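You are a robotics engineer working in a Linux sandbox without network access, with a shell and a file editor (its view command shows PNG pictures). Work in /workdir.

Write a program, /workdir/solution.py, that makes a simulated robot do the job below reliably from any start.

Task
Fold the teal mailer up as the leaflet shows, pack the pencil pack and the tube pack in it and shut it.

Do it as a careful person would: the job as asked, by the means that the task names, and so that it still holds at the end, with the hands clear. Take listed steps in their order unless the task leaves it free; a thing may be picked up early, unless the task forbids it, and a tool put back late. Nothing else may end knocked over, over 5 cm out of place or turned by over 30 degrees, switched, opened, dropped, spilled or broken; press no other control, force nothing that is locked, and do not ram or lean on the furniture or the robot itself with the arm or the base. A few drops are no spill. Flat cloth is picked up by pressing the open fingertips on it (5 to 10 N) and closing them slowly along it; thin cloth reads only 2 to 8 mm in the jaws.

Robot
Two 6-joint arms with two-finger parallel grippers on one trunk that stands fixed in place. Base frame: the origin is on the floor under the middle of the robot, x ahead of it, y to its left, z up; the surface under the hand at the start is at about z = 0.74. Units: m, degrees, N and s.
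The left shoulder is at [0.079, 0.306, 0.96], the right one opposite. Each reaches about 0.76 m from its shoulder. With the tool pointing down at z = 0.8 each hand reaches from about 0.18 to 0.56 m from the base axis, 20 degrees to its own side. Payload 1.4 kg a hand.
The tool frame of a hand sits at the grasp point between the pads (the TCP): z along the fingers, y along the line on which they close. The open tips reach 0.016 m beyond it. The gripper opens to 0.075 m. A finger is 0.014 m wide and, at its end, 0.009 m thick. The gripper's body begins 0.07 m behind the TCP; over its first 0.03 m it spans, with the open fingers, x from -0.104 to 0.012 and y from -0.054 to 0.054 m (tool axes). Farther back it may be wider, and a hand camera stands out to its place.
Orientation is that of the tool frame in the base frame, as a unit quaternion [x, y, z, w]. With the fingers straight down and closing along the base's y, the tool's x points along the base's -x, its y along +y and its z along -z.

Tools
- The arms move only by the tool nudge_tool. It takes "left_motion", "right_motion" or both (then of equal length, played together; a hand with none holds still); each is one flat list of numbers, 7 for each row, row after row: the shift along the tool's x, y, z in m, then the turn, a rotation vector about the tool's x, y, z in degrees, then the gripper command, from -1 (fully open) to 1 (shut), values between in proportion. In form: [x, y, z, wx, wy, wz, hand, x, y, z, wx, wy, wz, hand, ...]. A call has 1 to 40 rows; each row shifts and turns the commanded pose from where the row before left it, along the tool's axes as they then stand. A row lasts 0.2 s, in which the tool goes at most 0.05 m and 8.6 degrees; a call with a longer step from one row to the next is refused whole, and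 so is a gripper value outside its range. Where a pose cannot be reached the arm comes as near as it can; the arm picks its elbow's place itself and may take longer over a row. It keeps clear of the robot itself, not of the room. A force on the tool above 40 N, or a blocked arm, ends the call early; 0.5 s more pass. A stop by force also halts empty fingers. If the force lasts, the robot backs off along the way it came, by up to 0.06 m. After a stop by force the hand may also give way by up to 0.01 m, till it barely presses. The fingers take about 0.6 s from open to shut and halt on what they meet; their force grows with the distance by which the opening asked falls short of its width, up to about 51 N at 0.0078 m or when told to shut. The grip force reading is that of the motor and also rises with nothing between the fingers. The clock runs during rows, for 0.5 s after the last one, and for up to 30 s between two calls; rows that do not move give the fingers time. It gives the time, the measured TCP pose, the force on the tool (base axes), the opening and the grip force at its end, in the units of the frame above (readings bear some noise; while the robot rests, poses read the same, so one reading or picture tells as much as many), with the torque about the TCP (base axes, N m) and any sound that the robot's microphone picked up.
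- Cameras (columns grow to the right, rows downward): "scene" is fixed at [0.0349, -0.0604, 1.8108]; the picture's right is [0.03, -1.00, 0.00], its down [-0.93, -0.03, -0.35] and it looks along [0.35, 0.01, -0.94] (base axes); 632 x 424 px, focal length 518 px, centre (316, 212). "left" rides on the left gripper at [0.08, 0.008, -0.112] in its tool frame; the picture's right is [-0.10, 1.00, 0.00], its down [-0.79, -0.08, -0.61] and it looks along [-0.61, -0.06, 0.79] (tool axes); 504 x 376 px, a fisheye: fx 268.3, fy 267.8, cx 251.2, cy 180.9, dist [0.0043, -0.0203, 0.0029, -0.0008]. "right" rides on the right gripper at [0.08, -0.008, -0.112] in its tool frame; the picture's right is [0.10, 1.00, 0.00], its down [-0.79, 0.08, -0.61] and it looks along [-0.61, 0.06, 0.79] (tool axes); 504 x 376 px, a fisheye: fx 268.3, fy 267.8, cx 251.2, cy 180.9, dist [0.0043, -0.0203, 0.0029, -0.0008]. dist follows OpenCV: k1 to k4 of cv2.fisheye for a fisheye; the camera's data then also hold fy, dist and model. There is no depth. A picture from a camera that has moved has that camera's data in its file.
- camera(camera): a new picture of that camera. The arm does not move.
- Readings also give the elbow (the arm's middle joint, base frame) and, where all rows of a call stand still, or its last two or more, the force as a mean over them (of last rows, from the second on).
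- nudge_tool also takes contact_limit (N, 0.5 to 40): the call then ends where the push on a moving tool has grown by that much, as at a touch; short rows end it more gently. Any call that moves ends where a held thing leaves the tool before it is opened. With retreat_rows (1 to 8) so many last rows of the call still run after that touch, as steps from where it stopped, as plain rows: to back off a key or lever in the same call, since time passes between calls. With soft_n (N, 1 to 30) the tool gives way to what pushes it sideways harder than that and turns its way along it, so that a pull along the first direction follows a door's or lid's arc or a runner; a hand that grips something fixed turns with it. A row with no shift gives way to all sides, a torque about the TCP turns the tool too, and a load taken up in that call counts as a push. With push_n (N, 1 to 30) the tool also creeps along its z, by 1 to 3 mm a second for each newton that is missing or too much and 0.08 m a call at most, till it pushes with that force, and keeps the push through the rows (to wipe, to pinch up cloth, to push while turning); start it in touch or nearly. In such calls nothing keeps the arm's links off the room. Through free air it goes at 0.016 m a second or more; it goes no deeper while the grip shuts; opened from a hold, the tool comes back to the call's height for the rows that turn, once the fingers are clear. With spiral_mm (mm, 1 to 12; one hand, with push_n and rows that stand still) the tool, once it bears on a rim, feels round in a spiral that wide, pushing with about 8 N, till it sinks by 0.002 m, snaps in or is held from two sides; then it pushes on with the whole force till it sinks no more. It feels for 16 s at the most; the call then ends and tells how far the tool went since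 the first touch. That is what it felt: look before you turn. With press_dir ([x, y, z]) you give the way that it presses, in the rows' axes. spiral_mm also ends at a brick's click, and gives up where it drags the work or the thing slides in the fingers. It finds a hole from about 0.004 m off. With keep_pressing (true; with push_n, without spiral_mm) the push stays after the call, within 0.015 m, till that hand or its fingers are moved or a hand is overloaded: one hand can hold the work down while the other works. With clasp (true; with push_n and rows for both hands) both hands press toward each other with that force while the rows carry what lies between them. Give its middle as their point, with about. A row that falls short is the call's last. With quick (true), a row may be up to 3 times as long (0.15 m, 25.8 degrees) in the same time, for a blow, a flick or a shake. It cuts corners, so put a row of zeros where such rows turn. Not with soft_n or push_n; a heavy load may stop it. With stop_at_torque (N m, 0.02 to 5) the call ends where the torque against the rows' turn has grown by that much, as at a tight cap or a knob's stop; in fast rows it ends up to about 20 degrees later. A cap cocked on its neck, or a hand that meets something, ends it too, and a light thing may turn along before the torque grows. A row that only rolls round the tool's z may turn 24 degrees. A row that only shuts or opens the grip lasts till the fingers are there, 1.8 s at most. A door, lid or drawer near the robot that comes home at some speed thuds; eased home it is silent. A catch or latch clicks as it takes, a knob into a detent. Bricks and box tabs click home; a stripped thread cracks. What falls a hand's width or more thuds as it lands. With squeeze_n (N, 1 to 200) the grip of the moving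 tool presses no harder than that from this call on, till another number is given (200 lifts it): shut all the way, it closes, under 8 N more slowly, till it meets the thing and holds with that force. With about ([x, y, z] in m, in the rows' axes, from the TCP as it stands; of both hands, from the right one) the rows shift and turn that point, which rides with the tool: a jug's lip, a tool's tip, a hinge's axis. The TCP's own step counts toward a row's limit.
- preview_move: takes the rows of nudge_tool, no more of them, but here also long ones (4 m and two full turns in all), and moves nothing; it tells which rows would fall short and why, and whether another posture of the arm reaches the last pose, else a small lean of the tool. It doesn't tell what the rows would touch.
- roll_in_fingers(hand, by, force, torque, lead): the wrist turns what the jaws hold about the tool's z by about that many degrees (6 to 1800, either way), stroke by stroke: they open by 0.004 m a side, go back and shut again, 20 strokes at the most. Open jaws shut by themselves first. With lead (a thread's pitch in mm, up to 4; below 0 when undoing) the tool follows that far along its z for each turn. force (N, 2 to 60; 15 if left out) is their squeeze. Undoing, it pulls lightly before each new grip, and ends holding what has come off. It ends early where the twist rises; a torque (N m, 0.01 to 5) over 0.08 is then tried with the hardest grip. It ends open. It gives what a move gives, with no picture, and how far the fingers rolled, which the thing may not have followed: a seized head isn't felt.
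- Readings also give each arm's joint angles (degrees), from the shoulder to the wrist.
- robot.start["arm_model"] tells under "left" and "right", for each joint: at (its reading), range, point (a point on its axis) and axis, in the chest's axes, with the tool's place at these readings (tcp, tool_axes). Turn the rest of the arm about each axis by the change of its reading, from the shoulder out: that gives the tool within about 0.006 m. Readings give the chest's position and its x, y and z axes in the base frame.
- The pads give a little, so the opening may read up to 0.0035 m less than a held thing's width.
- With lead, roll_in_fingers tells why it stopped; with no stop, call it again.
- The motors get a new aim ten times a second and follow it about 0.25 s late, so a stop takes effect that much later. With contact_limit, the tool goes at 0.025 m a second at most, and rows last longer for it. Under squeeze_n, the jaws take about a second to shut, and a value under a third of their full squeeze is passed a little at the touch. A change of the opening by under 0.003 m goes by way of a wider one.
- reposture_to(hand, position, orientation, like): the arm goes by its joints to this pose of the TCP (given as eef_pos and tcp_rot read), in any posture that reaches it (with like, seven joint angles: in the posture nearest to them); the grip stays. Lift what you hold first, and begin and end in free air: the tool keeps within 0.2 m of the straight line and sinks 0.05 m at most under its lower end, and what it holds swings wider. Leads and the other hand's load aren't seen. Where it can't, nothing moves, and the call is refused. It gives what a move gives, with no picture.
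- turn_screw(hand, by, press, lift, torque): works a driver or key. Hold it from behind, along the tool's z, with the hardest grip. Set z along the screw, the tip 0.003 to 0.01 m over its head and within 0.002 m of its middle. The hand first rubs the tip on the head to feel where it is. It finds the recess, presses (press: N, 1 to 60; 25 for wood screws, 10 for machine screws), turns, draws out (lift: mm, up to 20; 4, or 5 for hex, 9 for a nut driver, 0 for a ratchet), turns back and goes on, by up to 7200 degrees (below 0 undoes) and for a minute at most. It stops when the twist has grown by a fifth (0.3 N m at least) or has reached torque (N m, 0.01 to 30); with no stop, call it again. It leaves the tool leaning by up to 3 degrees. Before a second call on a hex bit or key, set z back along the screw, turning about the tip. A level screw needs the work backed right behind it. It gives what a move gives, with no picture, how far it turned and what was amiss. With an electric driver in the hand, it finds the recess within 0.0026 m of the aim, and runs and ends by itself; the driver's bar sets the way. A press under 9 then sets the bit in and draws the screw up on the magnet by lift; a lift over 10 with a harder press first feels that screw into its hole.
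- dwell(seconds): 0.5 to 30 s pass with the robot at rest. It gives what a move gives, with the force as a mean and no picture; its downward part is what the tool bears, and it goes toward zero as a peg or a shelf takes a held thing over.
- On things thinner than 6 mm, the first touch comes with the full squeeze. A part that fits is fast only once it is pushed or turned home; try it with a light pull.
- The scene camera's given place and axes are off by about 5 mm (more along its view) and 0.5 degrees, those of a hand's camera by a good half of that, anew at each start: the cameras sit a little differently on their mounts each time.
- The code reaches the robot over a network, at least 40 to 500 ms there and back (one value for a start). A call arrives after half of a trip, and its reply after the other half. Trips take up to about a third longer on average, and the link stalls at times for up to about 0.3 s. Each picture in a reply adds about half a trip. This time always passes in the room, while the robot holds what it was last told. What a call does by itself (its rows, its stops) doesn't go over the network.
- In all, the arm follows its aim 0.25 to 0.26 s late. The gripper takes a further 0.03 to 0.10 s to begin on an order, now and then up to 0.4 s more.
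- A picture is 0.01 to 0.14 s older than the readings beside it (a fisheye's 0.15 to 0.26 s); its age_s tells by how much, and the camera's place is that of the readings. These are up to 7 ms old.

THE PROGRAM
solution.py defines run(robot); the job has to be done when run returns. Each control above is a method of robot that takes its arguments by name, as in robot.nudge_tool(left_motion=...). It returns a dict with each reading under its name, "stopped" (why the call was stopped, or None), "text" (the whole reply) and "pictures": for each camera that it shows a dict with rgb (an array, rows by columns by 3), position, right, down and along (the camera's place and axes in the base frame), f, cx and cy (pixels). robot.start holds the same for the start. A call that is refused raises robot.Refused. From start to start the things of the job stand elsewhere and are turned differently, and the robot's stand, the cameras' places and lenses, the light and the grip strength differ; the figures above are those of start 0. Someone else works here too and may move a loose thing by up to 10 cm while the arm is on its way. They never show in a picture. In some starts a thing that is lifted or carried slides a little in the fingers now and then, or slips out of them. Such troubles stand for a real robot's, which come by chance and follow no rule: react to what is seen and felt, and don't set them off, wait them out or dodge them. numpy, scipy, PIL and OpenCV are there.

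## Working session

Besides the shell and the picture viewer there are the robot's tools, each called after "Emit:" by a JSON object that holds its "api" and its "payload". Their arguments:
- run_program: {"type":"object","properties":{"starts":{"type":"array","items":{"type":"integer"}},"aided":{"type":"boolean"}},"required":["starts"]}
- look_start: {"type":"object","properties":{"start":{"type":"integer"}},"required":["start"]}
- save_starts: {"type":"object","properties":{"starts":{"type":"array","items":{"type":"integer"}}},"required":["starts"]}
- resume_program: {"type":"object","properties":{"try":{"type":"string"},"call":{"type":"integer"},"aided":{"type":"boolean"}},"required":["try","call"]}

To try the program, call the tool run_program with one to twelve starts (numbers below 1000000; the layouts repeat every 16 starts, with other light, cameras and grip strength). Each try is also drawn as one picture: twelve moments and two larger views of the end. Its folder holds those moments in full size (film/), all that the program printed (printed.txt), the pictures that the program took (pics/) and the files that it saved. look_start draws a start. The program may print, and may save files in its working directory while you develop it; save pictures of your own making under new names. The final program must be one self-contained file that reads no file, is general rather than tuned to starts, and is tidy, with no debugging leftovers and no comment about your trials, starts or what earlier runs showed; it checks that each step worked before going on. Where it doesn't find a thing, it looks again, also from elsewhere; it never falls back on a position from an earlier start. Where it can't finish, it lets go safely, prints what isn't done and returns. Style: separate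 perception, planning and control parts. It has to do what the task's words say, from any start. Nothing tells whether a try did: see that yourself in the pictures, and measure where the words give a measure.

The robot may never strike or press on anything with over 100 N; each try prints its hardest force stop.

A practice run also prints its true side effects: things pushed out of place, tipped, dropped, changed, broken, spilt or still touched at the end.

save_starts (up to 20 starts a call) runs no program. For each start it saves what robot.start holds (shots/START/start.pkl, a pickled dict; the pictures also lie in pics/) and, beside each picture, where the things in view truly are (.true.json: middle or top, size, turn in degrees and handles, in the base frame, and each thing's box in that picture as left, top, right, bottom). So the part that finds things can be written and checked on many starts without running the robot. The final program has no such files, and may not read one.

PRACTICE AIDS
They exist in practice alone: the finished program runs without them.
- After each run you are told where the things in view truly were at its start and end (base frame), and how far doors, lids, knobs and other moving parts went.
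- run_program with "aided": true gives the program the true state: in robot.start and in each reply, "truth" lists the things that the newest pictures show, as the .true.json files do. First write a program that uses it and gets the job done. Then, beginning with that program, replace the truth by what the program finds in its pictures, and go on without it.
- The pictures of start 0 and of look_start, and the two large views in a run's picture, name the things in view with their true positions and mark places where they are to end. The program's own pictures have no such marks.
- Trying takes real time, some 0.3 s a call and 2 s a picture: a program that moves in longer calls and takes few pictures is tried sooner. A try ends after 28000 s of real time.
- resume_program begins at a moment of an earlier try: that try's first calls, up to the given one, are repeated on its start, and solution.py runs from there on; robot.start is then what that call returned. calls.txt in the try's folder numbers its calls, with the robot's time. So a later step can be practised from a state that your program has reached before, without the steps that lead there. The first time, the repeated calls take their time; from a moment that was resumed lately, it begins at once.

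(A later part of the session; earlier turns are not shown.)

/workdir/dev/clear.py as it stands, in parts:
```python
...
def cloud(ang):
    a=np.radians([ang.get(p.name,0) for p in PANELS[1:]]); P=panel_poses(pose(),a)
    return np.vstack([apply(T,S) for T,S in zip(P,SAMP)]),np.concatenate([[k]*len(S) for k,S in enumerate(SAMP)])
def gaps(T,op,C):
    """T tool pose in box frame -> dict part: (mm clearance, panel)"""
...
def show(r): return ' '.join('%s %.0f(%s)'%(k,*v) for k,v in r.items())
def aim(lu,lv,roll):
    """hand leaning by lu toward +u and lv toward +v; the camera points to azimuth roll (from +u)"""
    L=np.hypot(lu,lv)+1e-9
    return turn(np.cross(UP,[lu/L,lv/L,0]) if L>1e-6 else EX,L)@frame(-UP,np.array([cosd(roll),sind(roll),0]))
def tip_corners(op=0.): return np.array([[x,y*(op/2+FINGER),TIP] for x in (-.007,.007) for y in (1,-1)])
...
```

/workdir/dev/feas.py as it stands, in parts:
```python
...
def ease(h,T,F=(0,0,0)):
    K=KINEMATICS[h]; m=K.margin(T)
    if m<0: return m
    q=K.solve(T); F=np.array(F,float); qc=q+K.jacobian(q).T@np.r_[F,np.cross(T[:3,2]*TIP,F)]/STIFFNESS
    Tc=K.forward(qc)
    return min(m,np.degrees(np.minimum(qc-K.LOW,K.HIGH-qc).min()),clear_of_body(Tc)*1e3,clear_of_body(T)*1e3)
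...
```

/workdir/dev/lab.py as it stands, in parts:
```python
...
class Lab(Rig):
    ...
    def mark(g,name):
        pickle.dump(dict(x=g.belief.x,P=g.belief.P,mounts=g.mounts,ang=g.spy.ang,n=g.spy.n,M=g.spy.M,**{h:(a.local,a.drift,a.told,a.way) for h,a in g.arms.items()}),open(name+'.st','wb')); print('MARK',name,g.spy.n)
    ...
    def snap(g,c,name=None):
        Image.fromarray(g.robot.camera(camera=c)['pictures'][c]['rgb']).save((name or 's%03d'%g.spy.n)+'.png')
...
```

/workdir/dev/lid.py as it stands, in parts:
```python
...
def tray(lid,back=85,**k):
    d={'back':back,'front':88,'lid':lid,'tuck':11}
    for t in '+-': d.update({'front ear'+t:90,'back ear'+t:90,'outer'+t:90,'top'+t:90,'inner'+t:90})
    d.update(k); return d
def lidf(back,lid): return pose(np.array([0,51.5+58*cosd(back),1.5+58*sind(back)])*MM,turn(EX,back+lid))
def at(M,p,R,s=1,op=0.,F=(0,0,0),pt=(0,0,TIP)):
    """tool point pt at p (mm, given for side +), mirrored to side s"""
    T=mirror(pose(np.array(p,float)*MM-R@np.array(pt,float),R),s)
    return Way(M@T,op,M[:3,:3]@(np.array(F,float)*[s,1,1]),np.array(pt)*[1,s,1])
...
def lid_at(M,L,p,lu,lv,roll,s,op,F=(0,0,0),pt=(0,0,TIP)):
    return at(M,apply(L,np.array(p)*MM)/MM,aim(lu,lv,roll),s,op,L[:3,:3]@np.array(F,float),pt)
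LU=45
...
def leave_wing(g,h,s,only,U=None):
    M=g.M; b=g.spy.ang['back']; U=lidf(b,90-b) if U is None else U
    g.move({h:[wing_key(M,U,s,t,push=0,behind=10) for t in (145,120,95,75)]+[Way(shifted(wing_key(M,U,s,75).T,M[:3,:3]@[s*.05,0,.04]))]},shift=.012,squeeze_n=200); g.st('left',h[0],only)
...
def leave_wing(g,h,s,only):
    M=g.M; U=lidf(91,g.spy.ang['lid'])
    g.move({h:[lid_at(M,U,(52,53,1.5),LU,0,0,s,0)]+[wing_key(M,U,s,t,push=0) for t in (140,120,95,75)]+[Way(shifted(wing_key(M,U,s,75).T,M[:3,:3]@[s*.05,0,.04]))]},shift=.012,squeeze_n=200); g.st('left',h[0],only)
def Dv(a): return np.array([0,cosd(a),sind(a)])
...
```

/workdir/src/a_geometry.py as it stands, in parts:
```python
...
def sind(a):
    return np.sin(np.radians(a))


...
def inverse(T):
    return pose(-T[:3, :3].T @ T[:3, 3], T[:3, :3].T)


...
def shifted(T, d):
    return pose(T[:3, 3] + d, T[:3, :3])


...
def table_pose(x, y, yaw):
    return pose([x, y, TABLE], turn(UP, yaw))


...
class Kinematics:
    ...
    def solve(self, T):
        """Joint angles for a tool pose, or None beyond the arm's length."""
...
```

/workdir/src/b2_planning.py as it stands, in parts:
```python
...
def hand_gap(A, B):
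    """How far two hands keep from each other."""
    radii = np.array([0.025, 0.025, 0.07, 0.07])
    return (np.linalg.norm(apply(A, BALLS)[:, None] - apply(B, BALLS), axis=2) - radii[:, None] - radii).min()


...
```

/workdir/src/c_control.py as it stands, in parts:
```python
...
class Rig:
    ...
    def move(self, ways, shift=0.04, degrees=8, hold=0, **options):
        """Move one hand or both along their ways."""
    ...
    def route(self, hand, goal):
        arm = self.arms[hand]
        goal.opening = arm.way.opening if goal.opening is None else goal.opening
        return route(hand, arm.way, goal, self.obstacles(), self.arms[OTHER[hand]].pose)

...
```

```bash
cd /workdir; cat dev/clear.py; cat dev/feas.py; grep -n "^def " dev/ops.py; sed -n '/^def park/,/^def /p' dev/ops.py
```

```text
from ops2 import *
from scipy.spatial import ConvexHull
def box(x,y,z): return np.array([[a,b,c] for a in x for b in y for c in z],float)
TIPB=box((-7,7),(0,8),(-12,16))
FING=np.array([[7,0,8],[7,7,8],[-13,0,8],[-13,5,8],[7,28,-57],[7,0,-57],[0,28,-72],[0,0,-72],[-42,0,-20],[-42,10,-20],[-100,0,-52],[-100,22,-57]],float)
BODY=[box((-104,12),(-54,54),(-70,-100)),box((-85,0),(-40,40),(-100,-200)),box((0,85),(-10,10),(-105,-122)),box((72,114),(-24,24),(-98,-145))]
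EQ={id(s):ConvexHull(s*MM).equations for s in [TIPB,FING]+BODY}
def _samples():
    out=[]
    for p in PANELS:
        lo,hi=p.outline.min(0),p.outline.max(0); G=np.array([[u,v,0] for u in np.arange(lo[0],hi[0],.012) for v in np.arange(lo[1],hi[1],.012)]); G=G[p.contains(G)]
        E=np.concatenate([np.linspace(a,b,max(2,int(np.linalg.norm(b-a)/.004))) for a,b in zip(p.outline,np.roll(p.outline,-1,0))])
        out.append(np.vstack([G,E]))
    return out
SAMP=_samples()
def cloud(ang):
    a=np.radians([ang.get(p.name,0) for p in PANELS[1:]]); P=panel_poses(pose(),a)
    return np.vstack([apply(T,S) for T,S in zip(P,SAMP)]),np.concatenate([[k]*len(S) for k,S in enumerate(SAMP)])
def gaps(T,op,C):
    """T tool pose in box frame -> dict part: (mm clearance, panel)"""
    pts,idx=C; L=(pts-T[:3,3])@T[:3,:3]; F=L.copy(); F[:,1]=abs(F[:,1])-op/2; res={}
    for name,solids,X in (('tip',[TIPB],F),('finger',[FING],F),('body',BODY[:2],L),('cam',BODY[2:],L)):
        d=np.min([(X@EQ[id(s)][:,:3].T+EQ[id(s)][:,3]).max(1) for s in solids],0)*1e3-1.5; k=d.argmin(); who=PANELS[idx[k]].name; v=d[k]
        V=np.vstack(solids)*MM
        if X is F: V=np.vstack([(V+[0,op/2,0])*[1,s,1] for s in (1,-1)])
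        low=apply(T,V)[:,2].min()*1e3
        res[name]=(v,who) if v<low else (low,'table')
    return res
def show(r): return ' '.join('%s %.0f(%s)'%(k,*v) for k,v in r.items())
def aim(lu,lv,roll):
    """hand leaning by lu toward +u and lv toward +v; the camera points to azimuth roll (from +u)"""
    L=np.hypot(lu,lv)+1e-9
    return turn(np.cross(UP,[lu/L,lv/L,0]) if L>1e-6 else EX,L)@frame(-UP,np.array([cosd(roll),sind(roll),0]))
def tip_corners(op=0.): return np.array([[x,y*(op/2+FINGER),TIP] for x in (-.007,.007) for y in (1,-1)])
def against(p,n,R,low):
    """closed tip beside the plane through p with normal n, centred on p, lowest corner at height low"""
    c=(tip_corners()-[0,0,TIP])@R.T; q=np.array(p,float); q[2]=low-c[:,2].min(); q=q-n*((q-p)@n)-n*(c@n).min()
    return q
def mirror(T,s):
    if s>0: return T
    A=np.diag([-1,1,1,1.]); return A@T@np.diag([1,-1,1,1.])
def ear_key(wall,al,r,lu,lv,roll,low=10,s=1):
    sv=1 if wall=='back' else -1; R=aim(lu,lv,roll)
    d=np.array([cosd(al),-sv*sind(al),0]); n=np.array([sind(al),sv*cosd(al),0])
    q=against(np.array([.085,sv*.0515,low*MM])+d*r*MM+n*CARD/2,n,R,low*MM); return mirror(pose(q-R[:,2]*TIP,R),s)
EARS={'back':[(-45,75,45,0,-115,60),(-50,70,45,0,-115,12),(-58,42,45,0,-115),(-20,36,42,8,-115),(20,32,40,0,-115),(60,31,38,-12,-115),(100,31,32,-22,-115),(135,31,28,-28,-115),(160,31,25,-32,-115)],
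      'front':[(-25,50,35,-25,-140,70),(-25,40,35,-25,-140),(20,32,35,-20,-140),(60,31,35,-10,-140),(100,31,32,0,-140),(135,31,30,5,-140),(160,31,30,15,-140)]}
def side_point(a1,a2,a3,rho):
    D=lambda a:np.array([cosd(a),0,sind(a)]); a=a1+a2+a3
    return np.array([.088,0,CARD/2])+.0583*D(a1)+.0067*D(a1+a2)+rho*MM*D(a)+CARD/2*D(a-90),D(a-90)
def side_key(a1,a2,a3,rho,lu,gap,v=-10,lv=-12,s=1):
    """inner finger's tip on the inner wall's outer face"""
    p,n=side_point(a1,a2,a3,rho); R=turn(EY,lu)@aim(0,lv,-90); sg=np.sign(R[0,1])
    c=np.array([[0,-sg*(gap*MM/2+y),TIP] for y in (0,FINGER)]); k=(c@R.T@n).argmin()
    return mirror(pose(p+[0,v*MM,0]-R@c[k],R),s)
SIDEK=[(8,5,3,32,42,0),(30,14,10,30,40,0),(60,20,15,28,38,20),(88,25,18,28,35,42),(90,35,32,28,35,45),(90,45,45,28,35,45),(90,57,57,28,27,39),(90,68,68,28,18,31),(90,82,82,28,6,18),(90,90,90,28,0,10)]
def front_hold(u,tilt,s=1,low=3.5):
    R=aim(-tilt,0,180); c=(tip_corners(.003)-[0,0,TIP])@R.T
    return mirror(pose(np.array([-u*MM,-.0515,low*MM-c[:,2].min()])-R[:,2]*TIP,R),s)
def ear_way(M,wall,k,s,F=0):
    sv=1 if wall=='back' else -1; n=np.array([s*sind(k[0]),sv*cosd(k[0]),0])
    return Way(M@ear_key(wall,*k[:5],*(k[5:] or (14,)),s=s),0,-F*(M[:3,:3]@n))
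def ear_stroke(g,h,wall,s,only=('back','front','lid')):
    K=EARS[wall]; M=g.M
    g.move({h:g.route(h,ear_way(M,wall,K[0],s))}); g.look(h); M=g.M
    n=3 if wall=='back' else 2
    g.move({h:[ear_way(M,wall,k,s) for k in K[1:n]]},shift=.015); g.st('at',h[0],only)
    g.move({h:[ear_way(M,wall,k,s,.8) for k in K[n:-3]]},shift=.012); g.st('mid',h[0],only)
    for k in K[-3:]: g.move({h:ear_way(M,wall,k,s,1.2)},shift=.012); g.st('%s %d'%(wall,k[0]),h[0],only)
    g.move({h:[ear_way(M,wall,k,s) for k in (K[-2],K[-3],(60,36,*K[-3][2:5]),(60,55,*K[-3][2:5],70))]},shift=.015); g.st('off',h[0],only)
EARS['back'][:3]=[(-45,75,45,0,-115,60),(-50,70,45,0,-115,14),(-56,43,45,0,-115,12)]
EARS['front'][-1]=(165,31,28,15,-140)
SIDEK=[(8,5,3,34,42,0,.3),(26,9,5,34,42,0,.6),(45,12,10,33,40,0,.8),(70,21,14,32,38,20,1),(90,33,24,31,35,42,2),(90,45,45,30,35,45,2.5),(90,57,57,30,27,39,3),(90,68,68,30,18,31,3),(90,82,82,30,6,18,2),(90,90,90,30,0,10,0)]
def side_way(M,k,s,v=-10):
    n=side_point(*k[:4])[1]*[s,1,1]; R=mirror(side_key(*k[:6],v=v),s)
    return Way(M@R,k[5]*MM,-k[6]*(M[:3,:3]@n))
def side_tip(M,u,w,s,lu=42,v=-10):
    R=turn(EY,lu)@aim(0,-12,-90); return Way(M@mirror(pose(np.array([u,v,w])*MM-R[:,2]*TIP,R),s),0)
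def tilted(M,s,a):
    """box raised on side s about the other floor edge"""
    p=np.array([-s*.088,0,0]); R=turn(EY,-s*a); return M@pose(p-R@p,R)
def roll_way(M,s,lean,d=26,N=0,op=None,v=-10,lv=-12):
    """inner pad flat on the ridge, d mm from the tip; outer tip on the outer wall"""
    R=turn(EY,lean)@aim(0,lv,-90); sg=np.sign(R[0,1]); gap=(9.7+d*max(sind(lean),0))/cosd(lean)*MM
    ridge=np.array([81.3-1.5*cosd(lean),v,59.8+1.5*sind(lean)])*MM
    return Way(M@mirror(pose(ridge-R@[0,-sg*gap/2,TIP-d*MM],R),s),gap if op is None else op,-UP*N)
def ear_grip(M,s,th,op,up=0,F=0,r=24,w=40,lv=-25):
    """jaws astride the back ear, the back wall at th"""
    A=turn(EX,th-90); R=A@aim(0,lv,-90); p=np.array([85,51.5,1.5])*MM+A@[0,-r*MM,w*MM]+UP*up
    return Way(M@mirror(pose(p-R[:,2]*TIP,R),s),op,M[:3,:3]@np.array([0,-.5*F,-F]))
def restand(g,h,s,only=None):
    M=g.M; th=g.spy.ang['back']
    g.move({h:g.route(h,ear_grip(M,s,th,.034,.045))}); g.look(h); M=g.M
    g.move({h:[ear_grip(M,s,th,.034),ear_grip(M,s,th,0)]},shift=.012,hold=2); g.st('ear grip',h[0],only)
    g.move({h:[ear_grip(M,s,93,0,F=3)]},degrees=3); g.st('stood',h[0],only)
    g.move({h:[ear_grip(M,s,90,0),ear_grip(M,s,90,.03)]},hold=2)
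    g.move({h:ear_grip(M,s,90,.03,.045)},shift=.02); g.st('let go',h[0],only)
def ear_way2(M,wall,k,s,push=1.):
    sv=1 if wall=='back' else -1; al=k[0]; n=np.array([s*sind(al),sv*cosd(al),0]); d=np.array([s*cosd(al),-sv*sind(al),0])
    F=push*(.4*max(al,0)+12)/k[1]*1.15
    return Way(M@ear_key(wall,*k[:5],*(k[5:] or (14,)),s=s),0,M[:3,:3]@(F*(.45*d-n)))
def ear_stroke2(g,h,wall,s,only=None):
    K=EARS[wall]; M=g.M
    g.move({h:g.route(h,ear_way(M,wall,K[0],s))}); g.look(h); M=g.M
    n=3 if wall=='back' else 2
    g.move({h:[ear_way(M,wall,k,s) for k in K[1:n]]+[ear_way2(M,wall,k,s) for k in K[n:-2]]},shift=.012); g.st('mid',h[0],only)
    for k in K[-2:]: g.move({h:ear_way2(M,wall,k,s)},shift=.008); g.st('%s %d'%(wall,k[0]),h[0],only)
    g.move({h:[ear_way(M,wall,k,s) for k in (K[-2],K[-3],(60,36,*K[-3][2:5]),(60,55,*K[-3][2:5],70))]},shift=.015); g.st('off',h[0],only)
def roll_side(g,h,s,only=None):
    o=OTHER[h]; M=g.M
    g.move({h:g.route(h,side_tip(M,240,60,s))}); g.look(h); M=g.M; held=inverse(M)@g.arms[o].way.T
    g.move({h:side_tip(M,228,14,s)},shift=.015)
    g.move({o:[Way(M@held,0),Way(tilted(M,s,9)@held,0)]},degrees=3); g.st('tilt','lr',only)
    g.move({h:[side_tip(M,194,15,s),side_tip(M,188,22,s)]},shift=.012)
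    g.move({o:[Way(M@held,0),Way(M@held,0,-UP*10)]},degrees=3); g.st('down',h[0],only); g.mark('under%d'%s)
    g.move({h:[side_way(M,k,s) for k in SIDEK[1:6]]},shift=.012,degrees=4); g.st('over',h[0],only)
    g.move({h:[side_way(M,k,s) for k in SIDEK[6:-1]]},shift=.012,degrees=4); g.st('side',h[0],only)
    T=side_way(M,SIDEK[-1],s).T
    g.move({h:Way(T,0)},shift=.012,degrees=4,squeeze_n=20,hold=5); g.st('shut',h[0],only); g.mark('rolled%d'%s)
    g.move({h:Way(T,0,-UP*18)},hold=3,squeeze_n=6); g.st('slide',h[0],only)
    g.move({h:[Way(g.arms[h].pose,0),Way(g.arms[h].pose,.028)]},hold=3,squeeze_n=200); g.st('open','lr',only)
EARS['back'][-3:]=[(100,31,34,-15,-125),(135,31,31,-20,-135),(162,31,30,-21,-148)]
EARS['front'][-1]=(165,31,30,12,-150)
EARS={'back':[(-48,78,48,-20,-100,55),(-50,72,50,-22,-100),(-58,40,52,-24,-100,13),(-20,36,52,-22,-100),(20,33,52,-22,-100),(60,31,50,-22,-102),(100,31,45,-28,-110),(135,31,45,-28,-122),(162,31,42,-28,-136)],
      'front':[(-25,50,35,-16,-134,70),(-25,40,35,-14,-134),(20,33,35,-14,-136),(60,31,35,-12,-144),(100,31,33,-5,-152),(135,31,35,3,-154),(162,31,35,10,-154)]}
SIDEK=[(8,5,3,38,42,0,.3),(26,14,6,38,42,0,.6),(45,20,9,38,40,0,.8),(72,25,10,37,38,20,1),(90,42,15,35,35,42,1.5),(90,72,20,32,32,50,2),(90,85,37,34,18,45,2.5),(90,88,57,38,2,36,2.5),(90,86,71,41,-8,33,2),(90,80,100,42,-8,15.5,0),(90,85,95,42,0,9.7,0)]
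def roll_side(g,h,s,only=None):
    o=OTHER[h]; M=g.M
    g.move({h:g.route(h,side_tip(M,240,60,s))}); g.look(h); M=g.M; held=inverse(M)@g.arms[o].way.T
    g.move({h:side_tip(M,228,14,s)},shift=.015)
    g.move({o:[Way(M@held,0),Way(tilted(M,s,9)@held,0)]},degrees=3); g.st('tilt','lr',only)
    g.move({h:[side_tip(M,196,15,s),side_tip(M,190,22,s)]},shift=.012)
    g.move({o:[Way(M@held,0),Way(M@held,0,-UP*10)]},degrees=3); g.st('down',h[0],only); g.mark('under%d'%s)
    finish_side(g,h,s,only)
def finish_side(g,h,s,only=None):
    M=g.M
    g.move({h:[side_way(M,k,s) for k in SIDEK[1:6]]},shift=.012,degrees=4); g.st('over',h[0],only)
    g.move({h:[side_way(M,k,s) for k in SIDEK[6:-2]]},shift=.012,degrees=4); g.st('side',h[0],only)
    T=side_way(M,SIDEK[-2],s).T
    g.move({h:Way(T,0)},shift=.012,degrees=4,squeeze_n=22,hold=5); g.st('shut',h[0],only); g.mark('rolled%d'%s)
    T=side_way(M,SIDEK[-1],s).T
    g.move({h:Way(T,0,-UP*3)},degrees=3,hold=3,squeeze_n=8); g.st('upright',h[0],only)
    g.move({h:[Way(T,0),Way(T,.028)]},hold=3,squeeze_n=200); g.st('open','lr',only)
# u, v, w of the tip; lean out, lean to lid, roll; ear angle to push at (None: no push)
EARK={'back':[(160,104,60,55,0,-86,None),(140,104,27,60,4,-84,None),(103,102,24,61,4,-82,None),(105,72,24,60,2,-86,-20),(116,49,23,55,0,-90,20),(109,30,22,50,-14,-100,60),(89,19,21,44,-24,-114,100),(70,23,21,44,-28,-124,135),(59,31,21,42,-28,-136,162)],
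 'front':[(126,-85,70,35,-16,-134,None),(117,-78,20,35,-14,-134,None),(119,-50,20,35,-14,-136,20),(109,-29,20,35,-12,-144,60),(89,-19,20,33,-5,-152,100),(69,-23,19,35,3,-154,135),(58,-32,19,35,10,-154,162)]}
def ear_way3(M,k,s,sv,push=1.):
    R=aim(*k[3:6]); F=np.zeros(3)
    if k[6] is not None:
        al=k[6]; F=push*(.4*max(al,0)+12)/27*(.45*np.array([s*cosd(al),-sv*sind(al),0])-[s*sind(al),sv*cosd(al),0])
    return Way(M@mirror(pose(np.array(k[:3])*MM-R[:,2]*TIP,R),s),0,M[:3,:3]@F)
def ear_stroke3(g,h,wall,s,only=None):
    K=EARK[wall]; M=g.M; sv=1 if wall=='back' else -1; n=3 if wall=='back' else 2
    g.move({h:g.route(h,ear_way3(M,K[0],s,sv))}); g.look(h); M=g.M
    g.move({h:[ear_way3(M,k,s,sv) for k in K[1:n]]},shift=.015); g.st('at',h[0],only)
    g.move({h:[ear_way3(M,k,s,sv) for k in K[n:-4]]},shift=.012); g.st('hooked',h[0],only)
    g.move({h:[ear_way3(M,k,s,sv) for k in K[-4:]]},shift=.010); g.st('end',h[0],only)
    out=(125,sv*10,76,*K[-4][3:6],None)
    g.move({h:[ear_way3(M,k,s,sv,0) for k in (K[-2],K[-3],(112,sv*24,24,*K[-4][3:]),out)]},shift=.015); g.st('off',h[0],only)
def wall_hold(M,s,op=0.,N=0,up=0): 
    w=side_way(M,SIDEK[-1],s); return Way(shifted(w.T,UP*up),op,-UP*N)
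def seat(g,h,s,only=None,S=6,N=20):
    M=g.M; T=side_way(M,SIDEK[-1],s).T
    g.move({h:Way(T,0)},hold=6,squeeze_n=S); g.st('light',h[0],only)
    g.move({h:[Way(T,0,-UP*N*.6),Way(shifted(T,-UP*.014),0,-UP*N)]},shift=.004,hold=2); g.st('slid',h[0],only)
    g.move({h:Way(g.arms[h].pose,0,-UP*10)}); g.st('seated',h[0],only)
import sys; sys.path.insert(0,'/workdir/dev')
from ops import *
LAY={0:(.343,-.154,-101),1:(.432,.087,-90),2:(.414,0,67),3:(.352,0,-92),4:(.532,-.037,60),5:(.521,-.236,157),6:(.419,-.023,-88),7:(.317,.066,-131),8:(.302,-.113,-81),9:(.497,.101,-133),10:(.434,.147,-73),11:(.42,-.096,-115),12:(.364,-.069,-70),13:(.47,-.169,135),14:(.467,-.059,139),15:(.437,-.029,108)}
FLAP={'front':((0,-.0515),(0,-1),.058,(-.06,-.03,.03,.06)),'tuck':((0,.209),(0,1),.051,(-.035,0,.035)),'inner+':((.153,0),(1,0),.0565,(-.03,.03)),'inner-':((-.153,0),(-1,0),.0565,(-.03,.03)),
 'back':((0,.0515),(0,1),.058,(-.03,0,.03)),'wing+':((.077,.17),(1,0),.048,(0,)),'wing-':((-.077,.17),(-1,0),.048,(0,))}
def ease(h,T,F=(0,0,0)):
    K=KINEMATICS[h]; m=K.margin(T)
    if m<0: return m
    q=K.solve(T); F=np.array(F,float); qc=q+K.jacobian(q).T@np.r_[F,np.cross(T[:3,2]*TIP,F)]/STIFFNESS
    Tc=K.forward(qc)
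    return min(m,np.degrees(np.minimum(qc-K.LOW,K.HIGH-qc).min()),clear_of_body(Tc)*1e3,clear_of_body(T)*1e3)
def tool(M,p,out,cam,lean,beta=0):
    R=lean_R(out,cam,lean)@turn(EY,beta); return M@pose(p-R[:,2]*TIP,R)
def options(M,name,N=18):
    H,o,L,al=FLAP[name]; H=np.r_[H,0]; o=np.r_[o,0.]; ax=np.cross(o,UP); res=[]
    for h in HANDS:
        for s in (1,-1):
            for a in al:
                p=H+ax*a
                mp=min([ease(h,tool(M,p+o*.02,o,ax*s,l),-UP*N) for l in (3,-20,-38)]+[ease(h,tool(M,p+o*.02+UP*.07,o,ax*s,0))])
                mc=max((min(ease(h,tool(M,p+(o*cosd(t)+UP*sind(t))*.04,o,ax*s,90-t,b)) for t in (40,65,90)),b) for b in (-25,0,25))
                res.append((mp,mc[0],h,s,a,mc[1]))
    return max(r[0] for r in res),max(r[1] for r in res)
if __name__=='__main__':
    for k,l in LAY.items():
        M=table_pose(*l); print(k,l,' '.join('%s %d/%d'%(n,*options(M,n)) for n in FLAP))
2:def lean_R(out,cam,lean):
5:def ysign(out,cam): return np.sign(frame(-UP,np.asarray(cam,float))[:,1]@out)
6:def toward_robot(M,axis):
8:def here(g,h,M,point): return apply(inverse(M)@g.arms[h].pose,point)
9:def park(g,*hands,z=.93):
11:def goto(g,h,way,rise=0.):
13:def drag(g,h,p,cam,M1,N=16,op=.062):
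26:def pinch(g,h,p,out,length,amax=42,N=27,S=9,a0=-3.5,cam=None):
42:def holder(g,h,p,out,lean=35,N=20,cam=None,look=True):
50:def lift_off(g,h,up=.03,back=.08):
61:def clear_of_body(T):
66:def drag_R(h,p):
68:def plan_drag(M,M1):
87:def drag2(g,M1,N=8):
def park(g,*hands,z=.93):
    g.move({h:g.route(h,Way(pose([.30,.36*SIDE[h],z],frame(-UP,-EX)))) for h in hands})
def goto(g,h,way,rise=0.):
```

```bash
cd /workdir; cat >> dev/lid.py <<'EOF'
def tuck_key(M,phi,t,lv,s=1,push=1.,r=38,u=4,lu=46,back=90,lid_torque=None,off=0,roll=0):
    """closed tip on the tuck's outer face; phi: lid from upright"""
    HL=np.array([u,51.5,1.5])+58*Dv(back); HT=HL+99.5*Dv(90+phi); a=90+phi+t; n=Dv(a-90); R=aim(lu,lv,roll)
    c=(tip_corners()-[0,0,TIP])@R.T/MM; k=(c@n).argmin(); p=HT+r*Dv(a)+n*(1.5+off-c[k]@n); P=p+c[k]
    tt=2.7*(.4*max(t,0)+12); tl=3*(.4*phi+12)*(phi>0) if lid_torque is None else lid_torque
    if t<80: F=-n*tt/r*(t>0)
    else:
        A=np.array([[-(P-H)[2],(P-H)[1]] for H in (HT,HL)]); F=np.r_[0,np.linalg.solve(A,[tt,tl])]
    return at(M,p,R,s,0,F*push)
def stop_key(M,s,v=0,w=46,u=46,F=0):
    R=aim(45,18,-160); c=(tip_corners()-[0,0,TIP])@R.T/MM
    return at(M,(u,53-c[:,1].min()+v,w),R,s,0,(0,-F,0))
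def sweep_tuck(g,h,s,only):
    M=g.M; k=tuck_key(M,0,-15,4,s); g.move({h:g.route(h,Way(shifted(k.T,UP*.035),0))+[k]},shift=.02); g.st('behind',h[0],only)
    g.move({h:[tuck_key(M,0,t,lv,s) for t,lv in ((5,4),(25,4),(45,3),(65,0),(85,-3),(100,-6),(112,-8))]},shift=.008); g.st('swept','lr',only)
def steer(g,h,s,only):
    o=OTHER[h]; leave_wing(g,o,-s,only); M=g.M
    g.move({h:tuck_key(M,12,114,-10,s),o:g.route(o,stop_key(M,-s,22,70,95))},shift=.02); g.st('steer 12','lr',only)
    g.move({o:[stop_key(M,-s,10),stop_key(M,-s,F=1)]},shift=.015); g.st('stop','lr',only); g.mark('stop')
    for keys in (((20,115,-12),(30,116,-14)),((40,117,-17),(50,118,-20)),((56,118,-21),(62,118,-22)),((67,114,-22),)):
        g.move({h:[tuck_key(M,*k,s,r=38-k[0]/12) for k in keys],o:stop_key(M,-s,F=4*sind(keys[-1][0]))},shift=.008); g.st('steer %d'%keys[-1][0],'lr',only)
    g.mark('in'); g.snap('scene')
    g.move({h:[tuck_key(M,67,106,-22,s,0,r=32),tuck_key(M,67,106,-22,s,0,off=12,r=26),at(M,(4,-64,125),aim(35,-15,0),s)],o:stop_key(M,-s)},shift=.012); g.st('released','lr',only)
    R=aim(30,-10,0)
    g.move({h:[at(M,(0,-30,112),R,s),at(M,(0,-34,80),R,s,F=(0,0,-3)),at(M,(0,-36,65),R,s,F=(0,0,-5))]},shift=.008); g.st('pressed','lr',only)
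    g.move({h:at(M,(0,-36,130),R,s),o:[stop_key(M,-s,15),stop_key(M,-s,25,110,110)]},shift=.02); g.st('off','',only)
EOF
cat > tmp/t_steer.py <<'EOF'
import sys; sys.path.insert(0,'/workdir/dev')
from lid import *
M=table_pose(.40,0,-90); I=inverse(M)
L=lid_at(M,lidf(91,0),(52,53,1.5),LU,0,0,-1,0,(0,-7,0))
for t,lv in ((-15,4),(5,4),(25,4),(45,3),(65,0),(85,-3),(100,-6),(112,-8)):
    k=tuck_key(M,0,t,lv); print(t,'ease %.0f'%ease('right',k.T,k.force),'gap %.0f'%(hand_gap(k.T,L.T)*1e3),f0(M[:3,:3].T@k.force),show(gaps(I@k.T,0,cloud(tray(0,90,tuck=max(t,11),**{'wing+':97,'wing-':172})))))
S=stop_key(M,-1,F=3); print('stop',ease('left',S.T,S.force))
for phi,t,lv in ((12,114,-10),(20,115,-12),(30,116,-14),(40,117,-17),(50,118,-20),(56,118,-21),(62,118,-22),(67,114,-22)):
    k=tuck_key(M,phi,t,lv,r=38-phi/12); C=cloud(tray(phi,90,tuck=t,**{'wing+':97,'wing-':97}))
    print(phi,'ease %.0f'%ease('right',k.T,k.force),'gap %.0f'%(hand_gap(k.T,S.T)*1e3),(M[:3,:3].T@k.force).round(1),show(gaps(I@k.T,0,C)),'| stop',show(gaps(I@S.T,0,C)))
for p,R in (((0,-30,112),aim(30,-10,0)),((0,-36,65),aim(30,-10,0))):
    k=at(M,p,R); print(ease('right',k.T),hand_gap(k.T,S.T))
EOF
python tmp/t_steer.py
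```

```text
-15 ease 31 gap 11 [0 0 0] tip 14(tuck) finger 12(tuck) body 37(tuck) cam 65(tuck)
5 ease 32 gap 8 [0 -1 -0] tip 4(tuck) finger 3(tuck) body 39(tuck) cam 67(tuck)
25 ease 34 gap 8 [-0 -1 -1] tip 3(tuck) finger 3(tuck) body 41(tuck) cam 69(tuck)
45 ease 39 gap 10 [-0 -2 -2] tip 4(tuck) finger 6(tuck) body 43(tuck) cam 71(tuck)
65 ease 47 gap 15 [0 -1 -2] tip 4(tuck) finger 6(tuck) body 44(tuck) cam 72(tuck)
85 ease 51 gap 14 [0 1 -3] tip 2(tuck) finger 4(tuck) body 42(tuck) cam 69(lid)
100 ease 53 gap 12 [-0 1 -4] tip 3(tuck) finger 5(tuck) body 39(lid) cam 64(lid)
112 ease 55 gap 11 [-0 2 -5] tip 3(tuck) finger 5(tuck) body 35(lid) cam 60(lid)
stop 25.91209103544386
12 ease 57 gap 78 [ 0.   2.  -4.4] tip 3(tuck) finger 6(tuck) body 30(lid) cam 56(lid) | stop tip 1(back) finger 3(back) body 24(lid) cam 26(lid)
20 ease 54 gap 84 [-0.   2.5 -4.1] tip 3(tuck) finger 6(tuck) body 27(lid) cam 54(lid) | stop tip 1(back) finger 3(back) body 24(table) cam 32(lid)
30 ease 48 gap 84 [-0.   3.1 -3.7] tip 3(tuck) finger 6(tuck) body 23(lid) cam 51(lid) | stop tip 1(back) finger 3(back) body 24(table) cam 44(lid)
40 ease 43 gap 83 [-0.   3.7 -3.2] tip 3(tuck) finger 6(tuck) body 21(lid) cam 49(lid) | stop tip 1(back) finger 3(back) body 24(table) cam 54(wing-)
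50 ease 38 gap 82 [ 0.   4.1 -2.6] tip 2(tuck) finger 5(tuck) body 19(lid) cam 47(lid) | stop tip 1(back) finger 3(back) body 24(table) cam 65(wing-)
56 ease 36 gap 81 [ 0.   4.3 -2.2] tip 2(tuck) finger 4(tuck) body 17(lid) cam 45(lid) | stop tip 1(back) finger 3(back) body 24(table) cam 72(lid)
62 ease 34 gap 80 [-0.   4.5 -1.8] tip 1(tuck) finger 3(tuck) body 16(lid) cam 44(lid) | stop tip 1(back) finger 3(back) body 24(table) cam 79(lid)
67 ease 33 gap 82 [-0.   4.4 -1.5] tip -0(front) finger 3(front) body 16(lid) cam 44(lid) | stop tip 1(back) finger 3(back) body 24(table) cam 81(top-)
64.92088486769848 0.06727161827222347
59.098504519874815 0.06657614076888368
```

Emit:
{"api": "resume_program", "payload": {"try": "064_start11", "call": 178, "aided": true}}

```text
start 11: the program ran to its end; ended at 412 s after 3 calls; force stops 0; side effects: mailer lid is still touched; mailer flap is still touched; picture: runs/065_start11/film.png
truly, at the start (base frame, m): teal mailer middle [0.42, -0.096, 0.741], turned -115.0 degrees; pencil pack middle [0.562, 0.269, 0.748], turned -137.0 degrees; teal mailer inside top [0.424, -0.098, 0.743], turned -115.0 degrees; tube pack middle [0.618, -0.369, 0.748], turned 166.0 degrees; teal mailer right inner wall middle [0.343, -0.26, 0.741], turned to -0.0 degrees (shut 90.0, open 0.0); teal mailer right wall top middle [0.356, -0.232, 0.741], turned to -0.0 degrees (shut 90.0, open 0.0); teal mailer right outer wall middle [0.37, -0.202, 0.741], turned to -0.0 degrees (shut 90.0, open 0.0); teal mailer right back ear middle [0.446, -0.227, 0.741], turned to 0.0 degrees (shut 90.0, open 0.0); teal mailer right front ear middle [0.303, -0.159, 0.741], turned to -0.0 degrees (shut 90.0, open 0.0); teal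 mailer right lid wing middle [0.523, -0.253, 0.741], turned to 0.0 degrees (shut 90.0, open 0.0)
truly, at the end (base frame, m): teal mailer middle [0.406, 0.004, 0.741], turned -101.0 degrees; pencil pack middle [0.406, 0.017, 0.768], turned 78.0 degrees; teal mailer inside top [0.41, 0.003, 0.743], turned -101.0 degrees; tube pack middle [0.403, 0.002, 0.751], turned -101.0 degrees; teal mailer tuck flap middle [0.418, 0.002, 0.917], turned to 21.9 degrees (shut 90.0, open 0.0); teal mailer lid middle [0.444, -0.004, 0.848], turned to 12.0 degrees (shut 90.0, open 0.0); teal mailer right lid wing middle [0.409, -0.073, 0.844], turned to 97.1 degrees (shut 90.0, open 0.0); teal mailer left lid wing middle [0.438, 0.071, 0.844], turned to 103.4 degrees (shut 90.0, open 0.0); teal mailer left wall top middle [0.423, 0.087, 0.8], turned to 74.1 degrees (shut 90.0, open 0.0); teal mailer right wall top middle [0.389, -0.079, 0.8], turned to 74.0 degrees (shut 90.0, open 0.0); teal mailer back wall middle [0.456, -0.006, 0.771], turned to 91.3 degrees (shut 90.0, open 0.0); teal mailer left outer wall middle [0.423, 0.091, 0.771], turned to 89.7 degrees (shut 90.0, open 0.0); teal mailer left inner wall middle [0.422, 0.084, 0.773], turned to 104.9 degrees (shut 90.0, open 0.0); teal mailer right inner wall middle [0.39, -0.076, 0.773], turned to 105.0 degrees (shut 90.0, open 0.0); teal mailer right back ear middle [0.417, -0.085, 0.769], turned to 89.5 degrees (shut 90.0, open 0.0); teal mailer left front ear middle [0.39, 0.094, 0.772], turned to 89.5 degrees (shut 90.0, open 0.0)
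truly, parts that move: teal mailer right inner wall turns from 90 (shut) to 0 (open) degrees: -0 at the start, -0 to 105.1 on the way, 105 at the end; teal mailer right wall top turns from 90 (shut) to 0 (open) degrees: -0 at the start, -0 to 74 on the way, 74 at the end; teal mailer right outer wall turns from 90 (shut) to 0 (open) degrees: -0 at the start, -0 to 89.7 on the way, 89.7 at the end; teal mailer right back ear turns from 90 (shut) to 0 (open) degrees: 0 at the start, 0 to 89.5 on the way, 89.5 at the end; teal mailer right front ear turns from 90 (shut) to 0 (open) degrees: -0 at the start, -0 to -0 on the way, -0 at the end; teal mailer right lid wing turns from 90 (shut) to 0 (open) degrees: 0 at the start, 0 to 172 on the way, 97.1 at the end; teal mailer front wall turns from 90 (shut) to 0 (open) degrees: 90 at the start, 81.9 to 90 on the way, 81.9 at the end; teal mailer left inner wall turns from 90 (shut) to 0 (open) degrees: 104.8 at the start, 104.8 to 104.9 on the way, 104.9 at the end
178 start t399 [407 3 -92] back=91 back ear+=90 back ear-=90* front=82 front ear+=90* front ear-=90* inner+=105 inner-=105 outer+=90 outer-=90 top+=74 top-=74 tuck=4 wing+=97 wing-=172
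179 behind t405 [407 3 -92] lid=-2 tuck=4 wing+=97 wing-=172 |R[2 70 191] e[-2 -2 -2] F[-0 4 1] w0 g39
180 swept t408 [405 2 -93] lid=-1 tuck=4 wing+=97 wing-=172 |L[-56 47 112] e[-1 -3 -1] F[-3 -2 8] w4 g50 |R[3 71 192] e[0 56 39] F[1 6 7] w0 g39
MARK swept 180
181 left t412 [406 4 -101] lid=12 tuck=22 wing+=97 wing-=103 |L[-145 23 153] e[0 -1 1] F[0 -1 -0] w39 g0
SETBACK the left hand cannot reach [0.513 0.091 0.821]
181 end t412 [406 4 -101] back=91 back ear+=90 back ear-=90* front=82 front ear+=90* front ear-=90* inner+=105 inner-=105 lid=12 outer+=90 outer-=90 top+=74 top-=74 tuck=22 wing+=97 wing-=103 |L[-145 23 153] e[0 -1 1] F[0 -1 -0] w39 g0 |R[7 34 160] e[5 19 8] F[-0 -0 2] w0 g40
```

View /workdir/runs/065_start11/film.png

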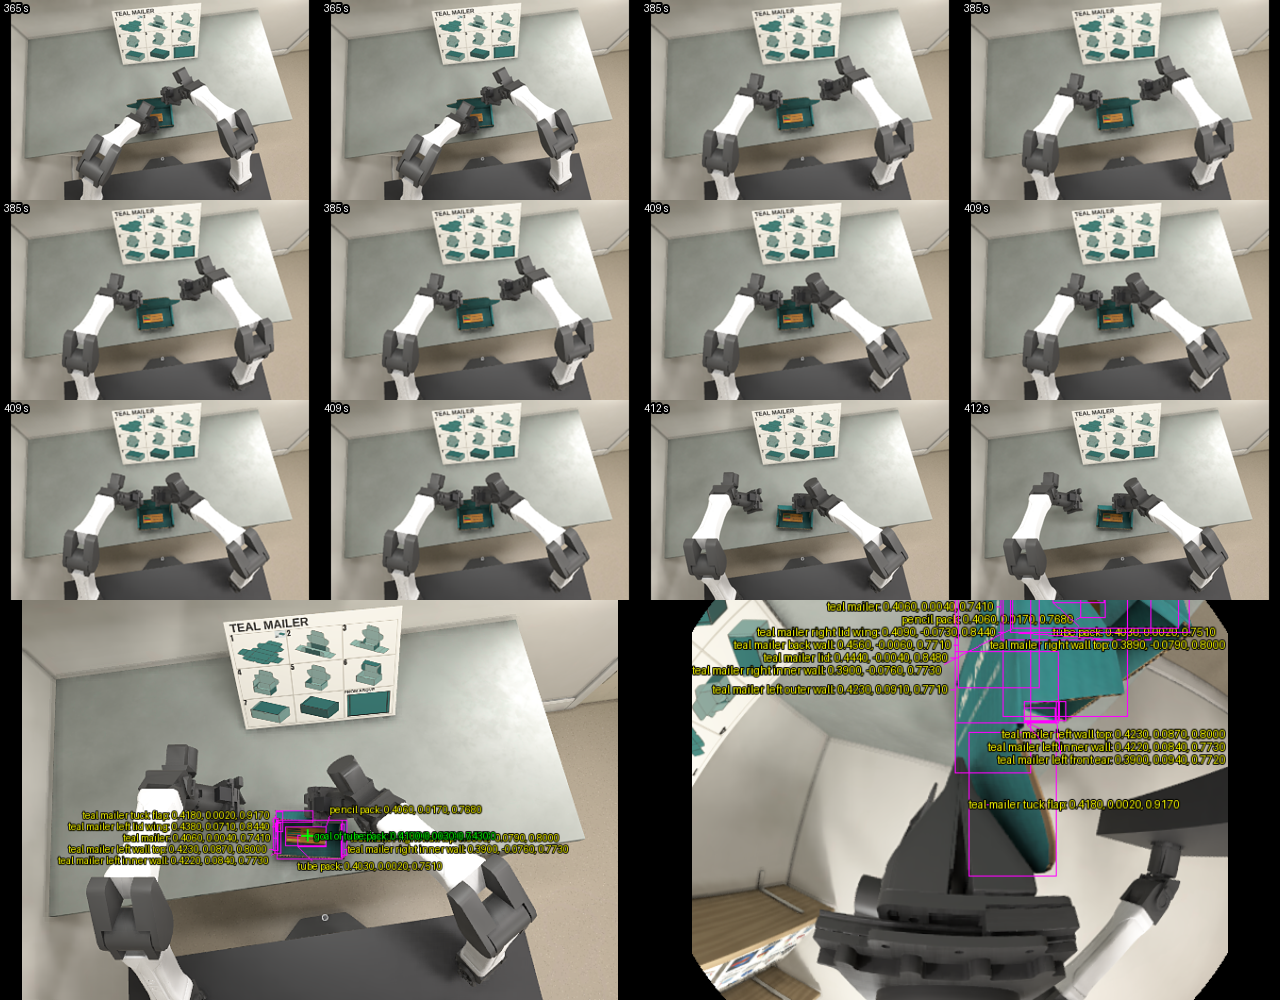

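```bash
cd /workdir; ls runs/065_start11 runs/065_start11/film; tail -5 runs/065_start11/calls.txt; cat dev/mont.py
```

```text
runs/065_start11:
calls.txt
film
film.png
log.pkl
printed.txt
solution.py
swept.st

runs/065_start11/film:
00_365s.png
01_365s.png
02_385s.png
03_385s.png
04_385s.png
05_385s.png
06_409s.png
07_409s.png
08_409s.png
09_409s.png
10_412s.png
11_412s.png
177 395.4 s nudge_tool
178 398.9 s nudge_tool
179 405.0 s nudge_tool
180 408.4 s nudge_tool
181 412.0 s nudge_tool
import sys
from PIL import Image, ImageDraw
def mont(files,out,cols=3,scale=1.0,crop=None):
    ims=[Image.open(f).convert('RGB') for f in files]
    if crop: ims=[i.crop(crop) for i in ims]
    ims=[i.resize((int(i.width*scale),int(i.height*scale)),Image.LANCZOS) for i in ims]
    w=max(i.width for i in ims); h=max(i.height for i in ims)
    W=Image.new('RGB',(w*min(cols,len(ims)),h*((len(ims)+cols-1)//cols)))
    for k,(i,f) in enumerate(zip(ims,files)):
        ImageDraw.Draw(i).text((3,3),f.split('/')[-1][:-4],fill=(255,255,0)); W.paste(i,((k%cols)*w,(k//cols)*h))
    W.save(out)
if __name__=='__main__':
    mont(sys.argv[4:],sys.argv[1],int(sys.argv[2]),float(sys.argv[3]))
```

```bash
cd /workdir
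cat > tmp/t_steer.py <<'EOF'
import sys; sys.path.insert(0,'/workdir/dev')
from lid import *
Ms=[table_pose(.40,0,-90),table_pose(.37,0,-84),table_pose(.42,0,-96)]; M=Ms[0]; I=inverse(M)
def only(C,names):
    m=np.isin(C[1],[INDEX[n] for n in names]); return C[0][m],C[1][m]
for lu in (45,60,70,75,80):
  for u,a in ((52,53),(56,44)):
    L=lambda M:lid_at(M,lidf(91,0),(u,a,1.5),lu,0,0,-1,0.007,(0,-7,0))
    g=min((v for t in range(0,120,10) for v in gaps(I@L(M).T,.007,only(cloud(tray(0,90,tuck=t)),['tuck'])).values()))
    print(lu,u,a,'ease',[int(ease('left',L(m).T,L(m).force)) for m in Ms],'tuck gap %.0f %s'%g,show(gaps(I@L(M).T,.007,only(cloud(tray(0,90)),['outer-','top-','inner-','back']))),
      'handgap',[int(min(hand_gap(tuck_key(M,0,t,lv,u=uu).T,L(M).T) for t,lv in ((-15,4),(25,4),(65,0),(112,-8)))*1e3) for uu in (0,-20,-40)])
res=[]
for phi in (12,30):
  C=cloud(tray(phi,90,tuck=114,**{'wing+':97,'wing-':97}))
  for u in (0,20,40):
    res=[]
    for lu in (30,45,60,70):
      for lv in (0,8,16,24,32):
        for roll in range(-180,180,20):
            R=aim(lu,lv,roll); c=(tip_corners()-[0,0,TIP])@R.T/MM
            W=lambda M: at(M,(u,53-c[:,1].min(),46),R,-1,0,(0,-4,0))
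            e=min(ease('left',W(m).T,W(m).force) for m in Ms)
            if e<8: continue
            G=gaps(I@W(M).T,0,C); res.append((min(e,2*G['body'][0],2*G['cam'][0],G['finger'][0]*8),e,lu,lv,roll,show(G)))
    for r in sorted(res)[::-1][:3]: print(phi,u,'%.0f e%.0f'%r[:2],*r[2:])
EOF
python tmp/t_steer.py
```

```text
45 52 53 ease [46, 49, 41] tuck gap -12 tuck tip 33(back) finger 38(back) body 96(outer-) cam 112(table) handgap [3, -15, -34]
45 56 44 ease [46, 49, 42] tuck gap -12 tuck tip 27(back) finger 31(back) body 93(outer-) cam 103(table) handgap [6, -13, -33]
60 52 53 ease [31, 35, 29] tuck gap -10 tuck tip 33(back) finger 37(back) body 80(outer-) cam 71(table) handgap [28, 9, -10]
60 56 44 ease [31, 35, 29] tuck gap -9 tuck tip 27(back) finger 30(back) body 79(outer-) cam 62(table) handgap [32, 12, -7]
70 52 53 ease [21, 26, 19] tuck gap -7 tuck tip 36(back) finger 37(back) body 69(outer-) cam 44(table) handgap [34, 20, 4]
70 56 44 ease [21, 26, 18] tuck gap -4 tuck tip 29(back) finger 30(back) body 69(outer-) cam 35(table) handgap [42, 28, 9]
75 52 53 ease [17, 22, 14] tuck gap -6 tuck tip 36(back) finger 38(back) body 63(outer-) cam 32(table) handgap [34, 21, 10]
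75 56 44 ease [16, 21, 13] tuck gap 1 tuck tip 30(back) finger 31(back) body 65(outer-) cam 23(table) handgap [42, 29, 18]
80 52 53 ease [12, 18, 9] tuck gap -2 tuck tip 39(back) finger 40(back) body 58(outer-) cam 20(table) handgap [35, 21, 11]
80 56 44 ease [12, 18, 8] tuck gap 6 tuck tip 31(back) finger 32(back) body 61(outer-) cam 11(table) handgap [43, 29, 19]
12 0 10 e17 70 8 -80 tip 1(back) finger 1(back) body 5(outer-) cam 24(wing-)
12 0 9 e23 60 8 -80 tip 1(back) finger 1(back) body 7(outer-) cam 17(wing-)
12 0 9 e10 45 8 -80 tip 1(back) finger 1(back) body 13(wing-) cam 5(wing-)
12 20 13 e21 60 8 -100 tip 2(back) finger 2(back) body 14(wing-) cam 19(wing-)
12 20 11 e14 45 8 -100 tip 2(back) finger 1(back) body 12(wing-) cam 10(tuck)
12 20 11 e17 70 8 -80 tip 1(back) finger 1(back) body 11(wing-) cam 39(wing-)
12 40 11 e15 45 8 -100 tip 1(back) finger 1(back) body 19(lid) cam 16(lid)
12 40 11 e14 45 8 -80 tip 0(back) finger 1(back) body 14(lid) cam 25(wing-)
12 40 11 e17 70 8 -80 tip 1(back) finger 1(lid) body 22(wing-) cam 51(lid)
30 0 10 e17 70 8 -80 tip 1(back) finger 1(back) body 5(outer-) cam 22(wing-)
30 0 9 e23 60 8 -80 tip 1(back) finger 1(back) body 7(outer-) cam 14(lid)
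30 0 7 e17 70 8 -60 tip 0(back) finger 1(back) body 10(back) cam 21(table)
30 20 13 e14 45 16 20 tip 2(lid) finger 4(back) body 7(lid) cam 38(table)
30 20 13 e21 60 8 -100 tip 2(back) finger 2(back) body 16(table) cam 21(lid)
30 20 11 e14 45 8 -100 tip 2(back) finger 1(back) body 19(wing-) cam 10(lid)
30 40 12 e12 45 16 20 tip 1(back) finger 4(back) body 11(wing-) cam 38(table)
30 40 11 e15 45 8 -100 tip 1(back) finger 1(back) body 27(lid) cam 24(lid)
30 40 11 e14 45 8 -80 tip 0(back) finger 1(back) body 25(wing-) cam 27(lid)
```

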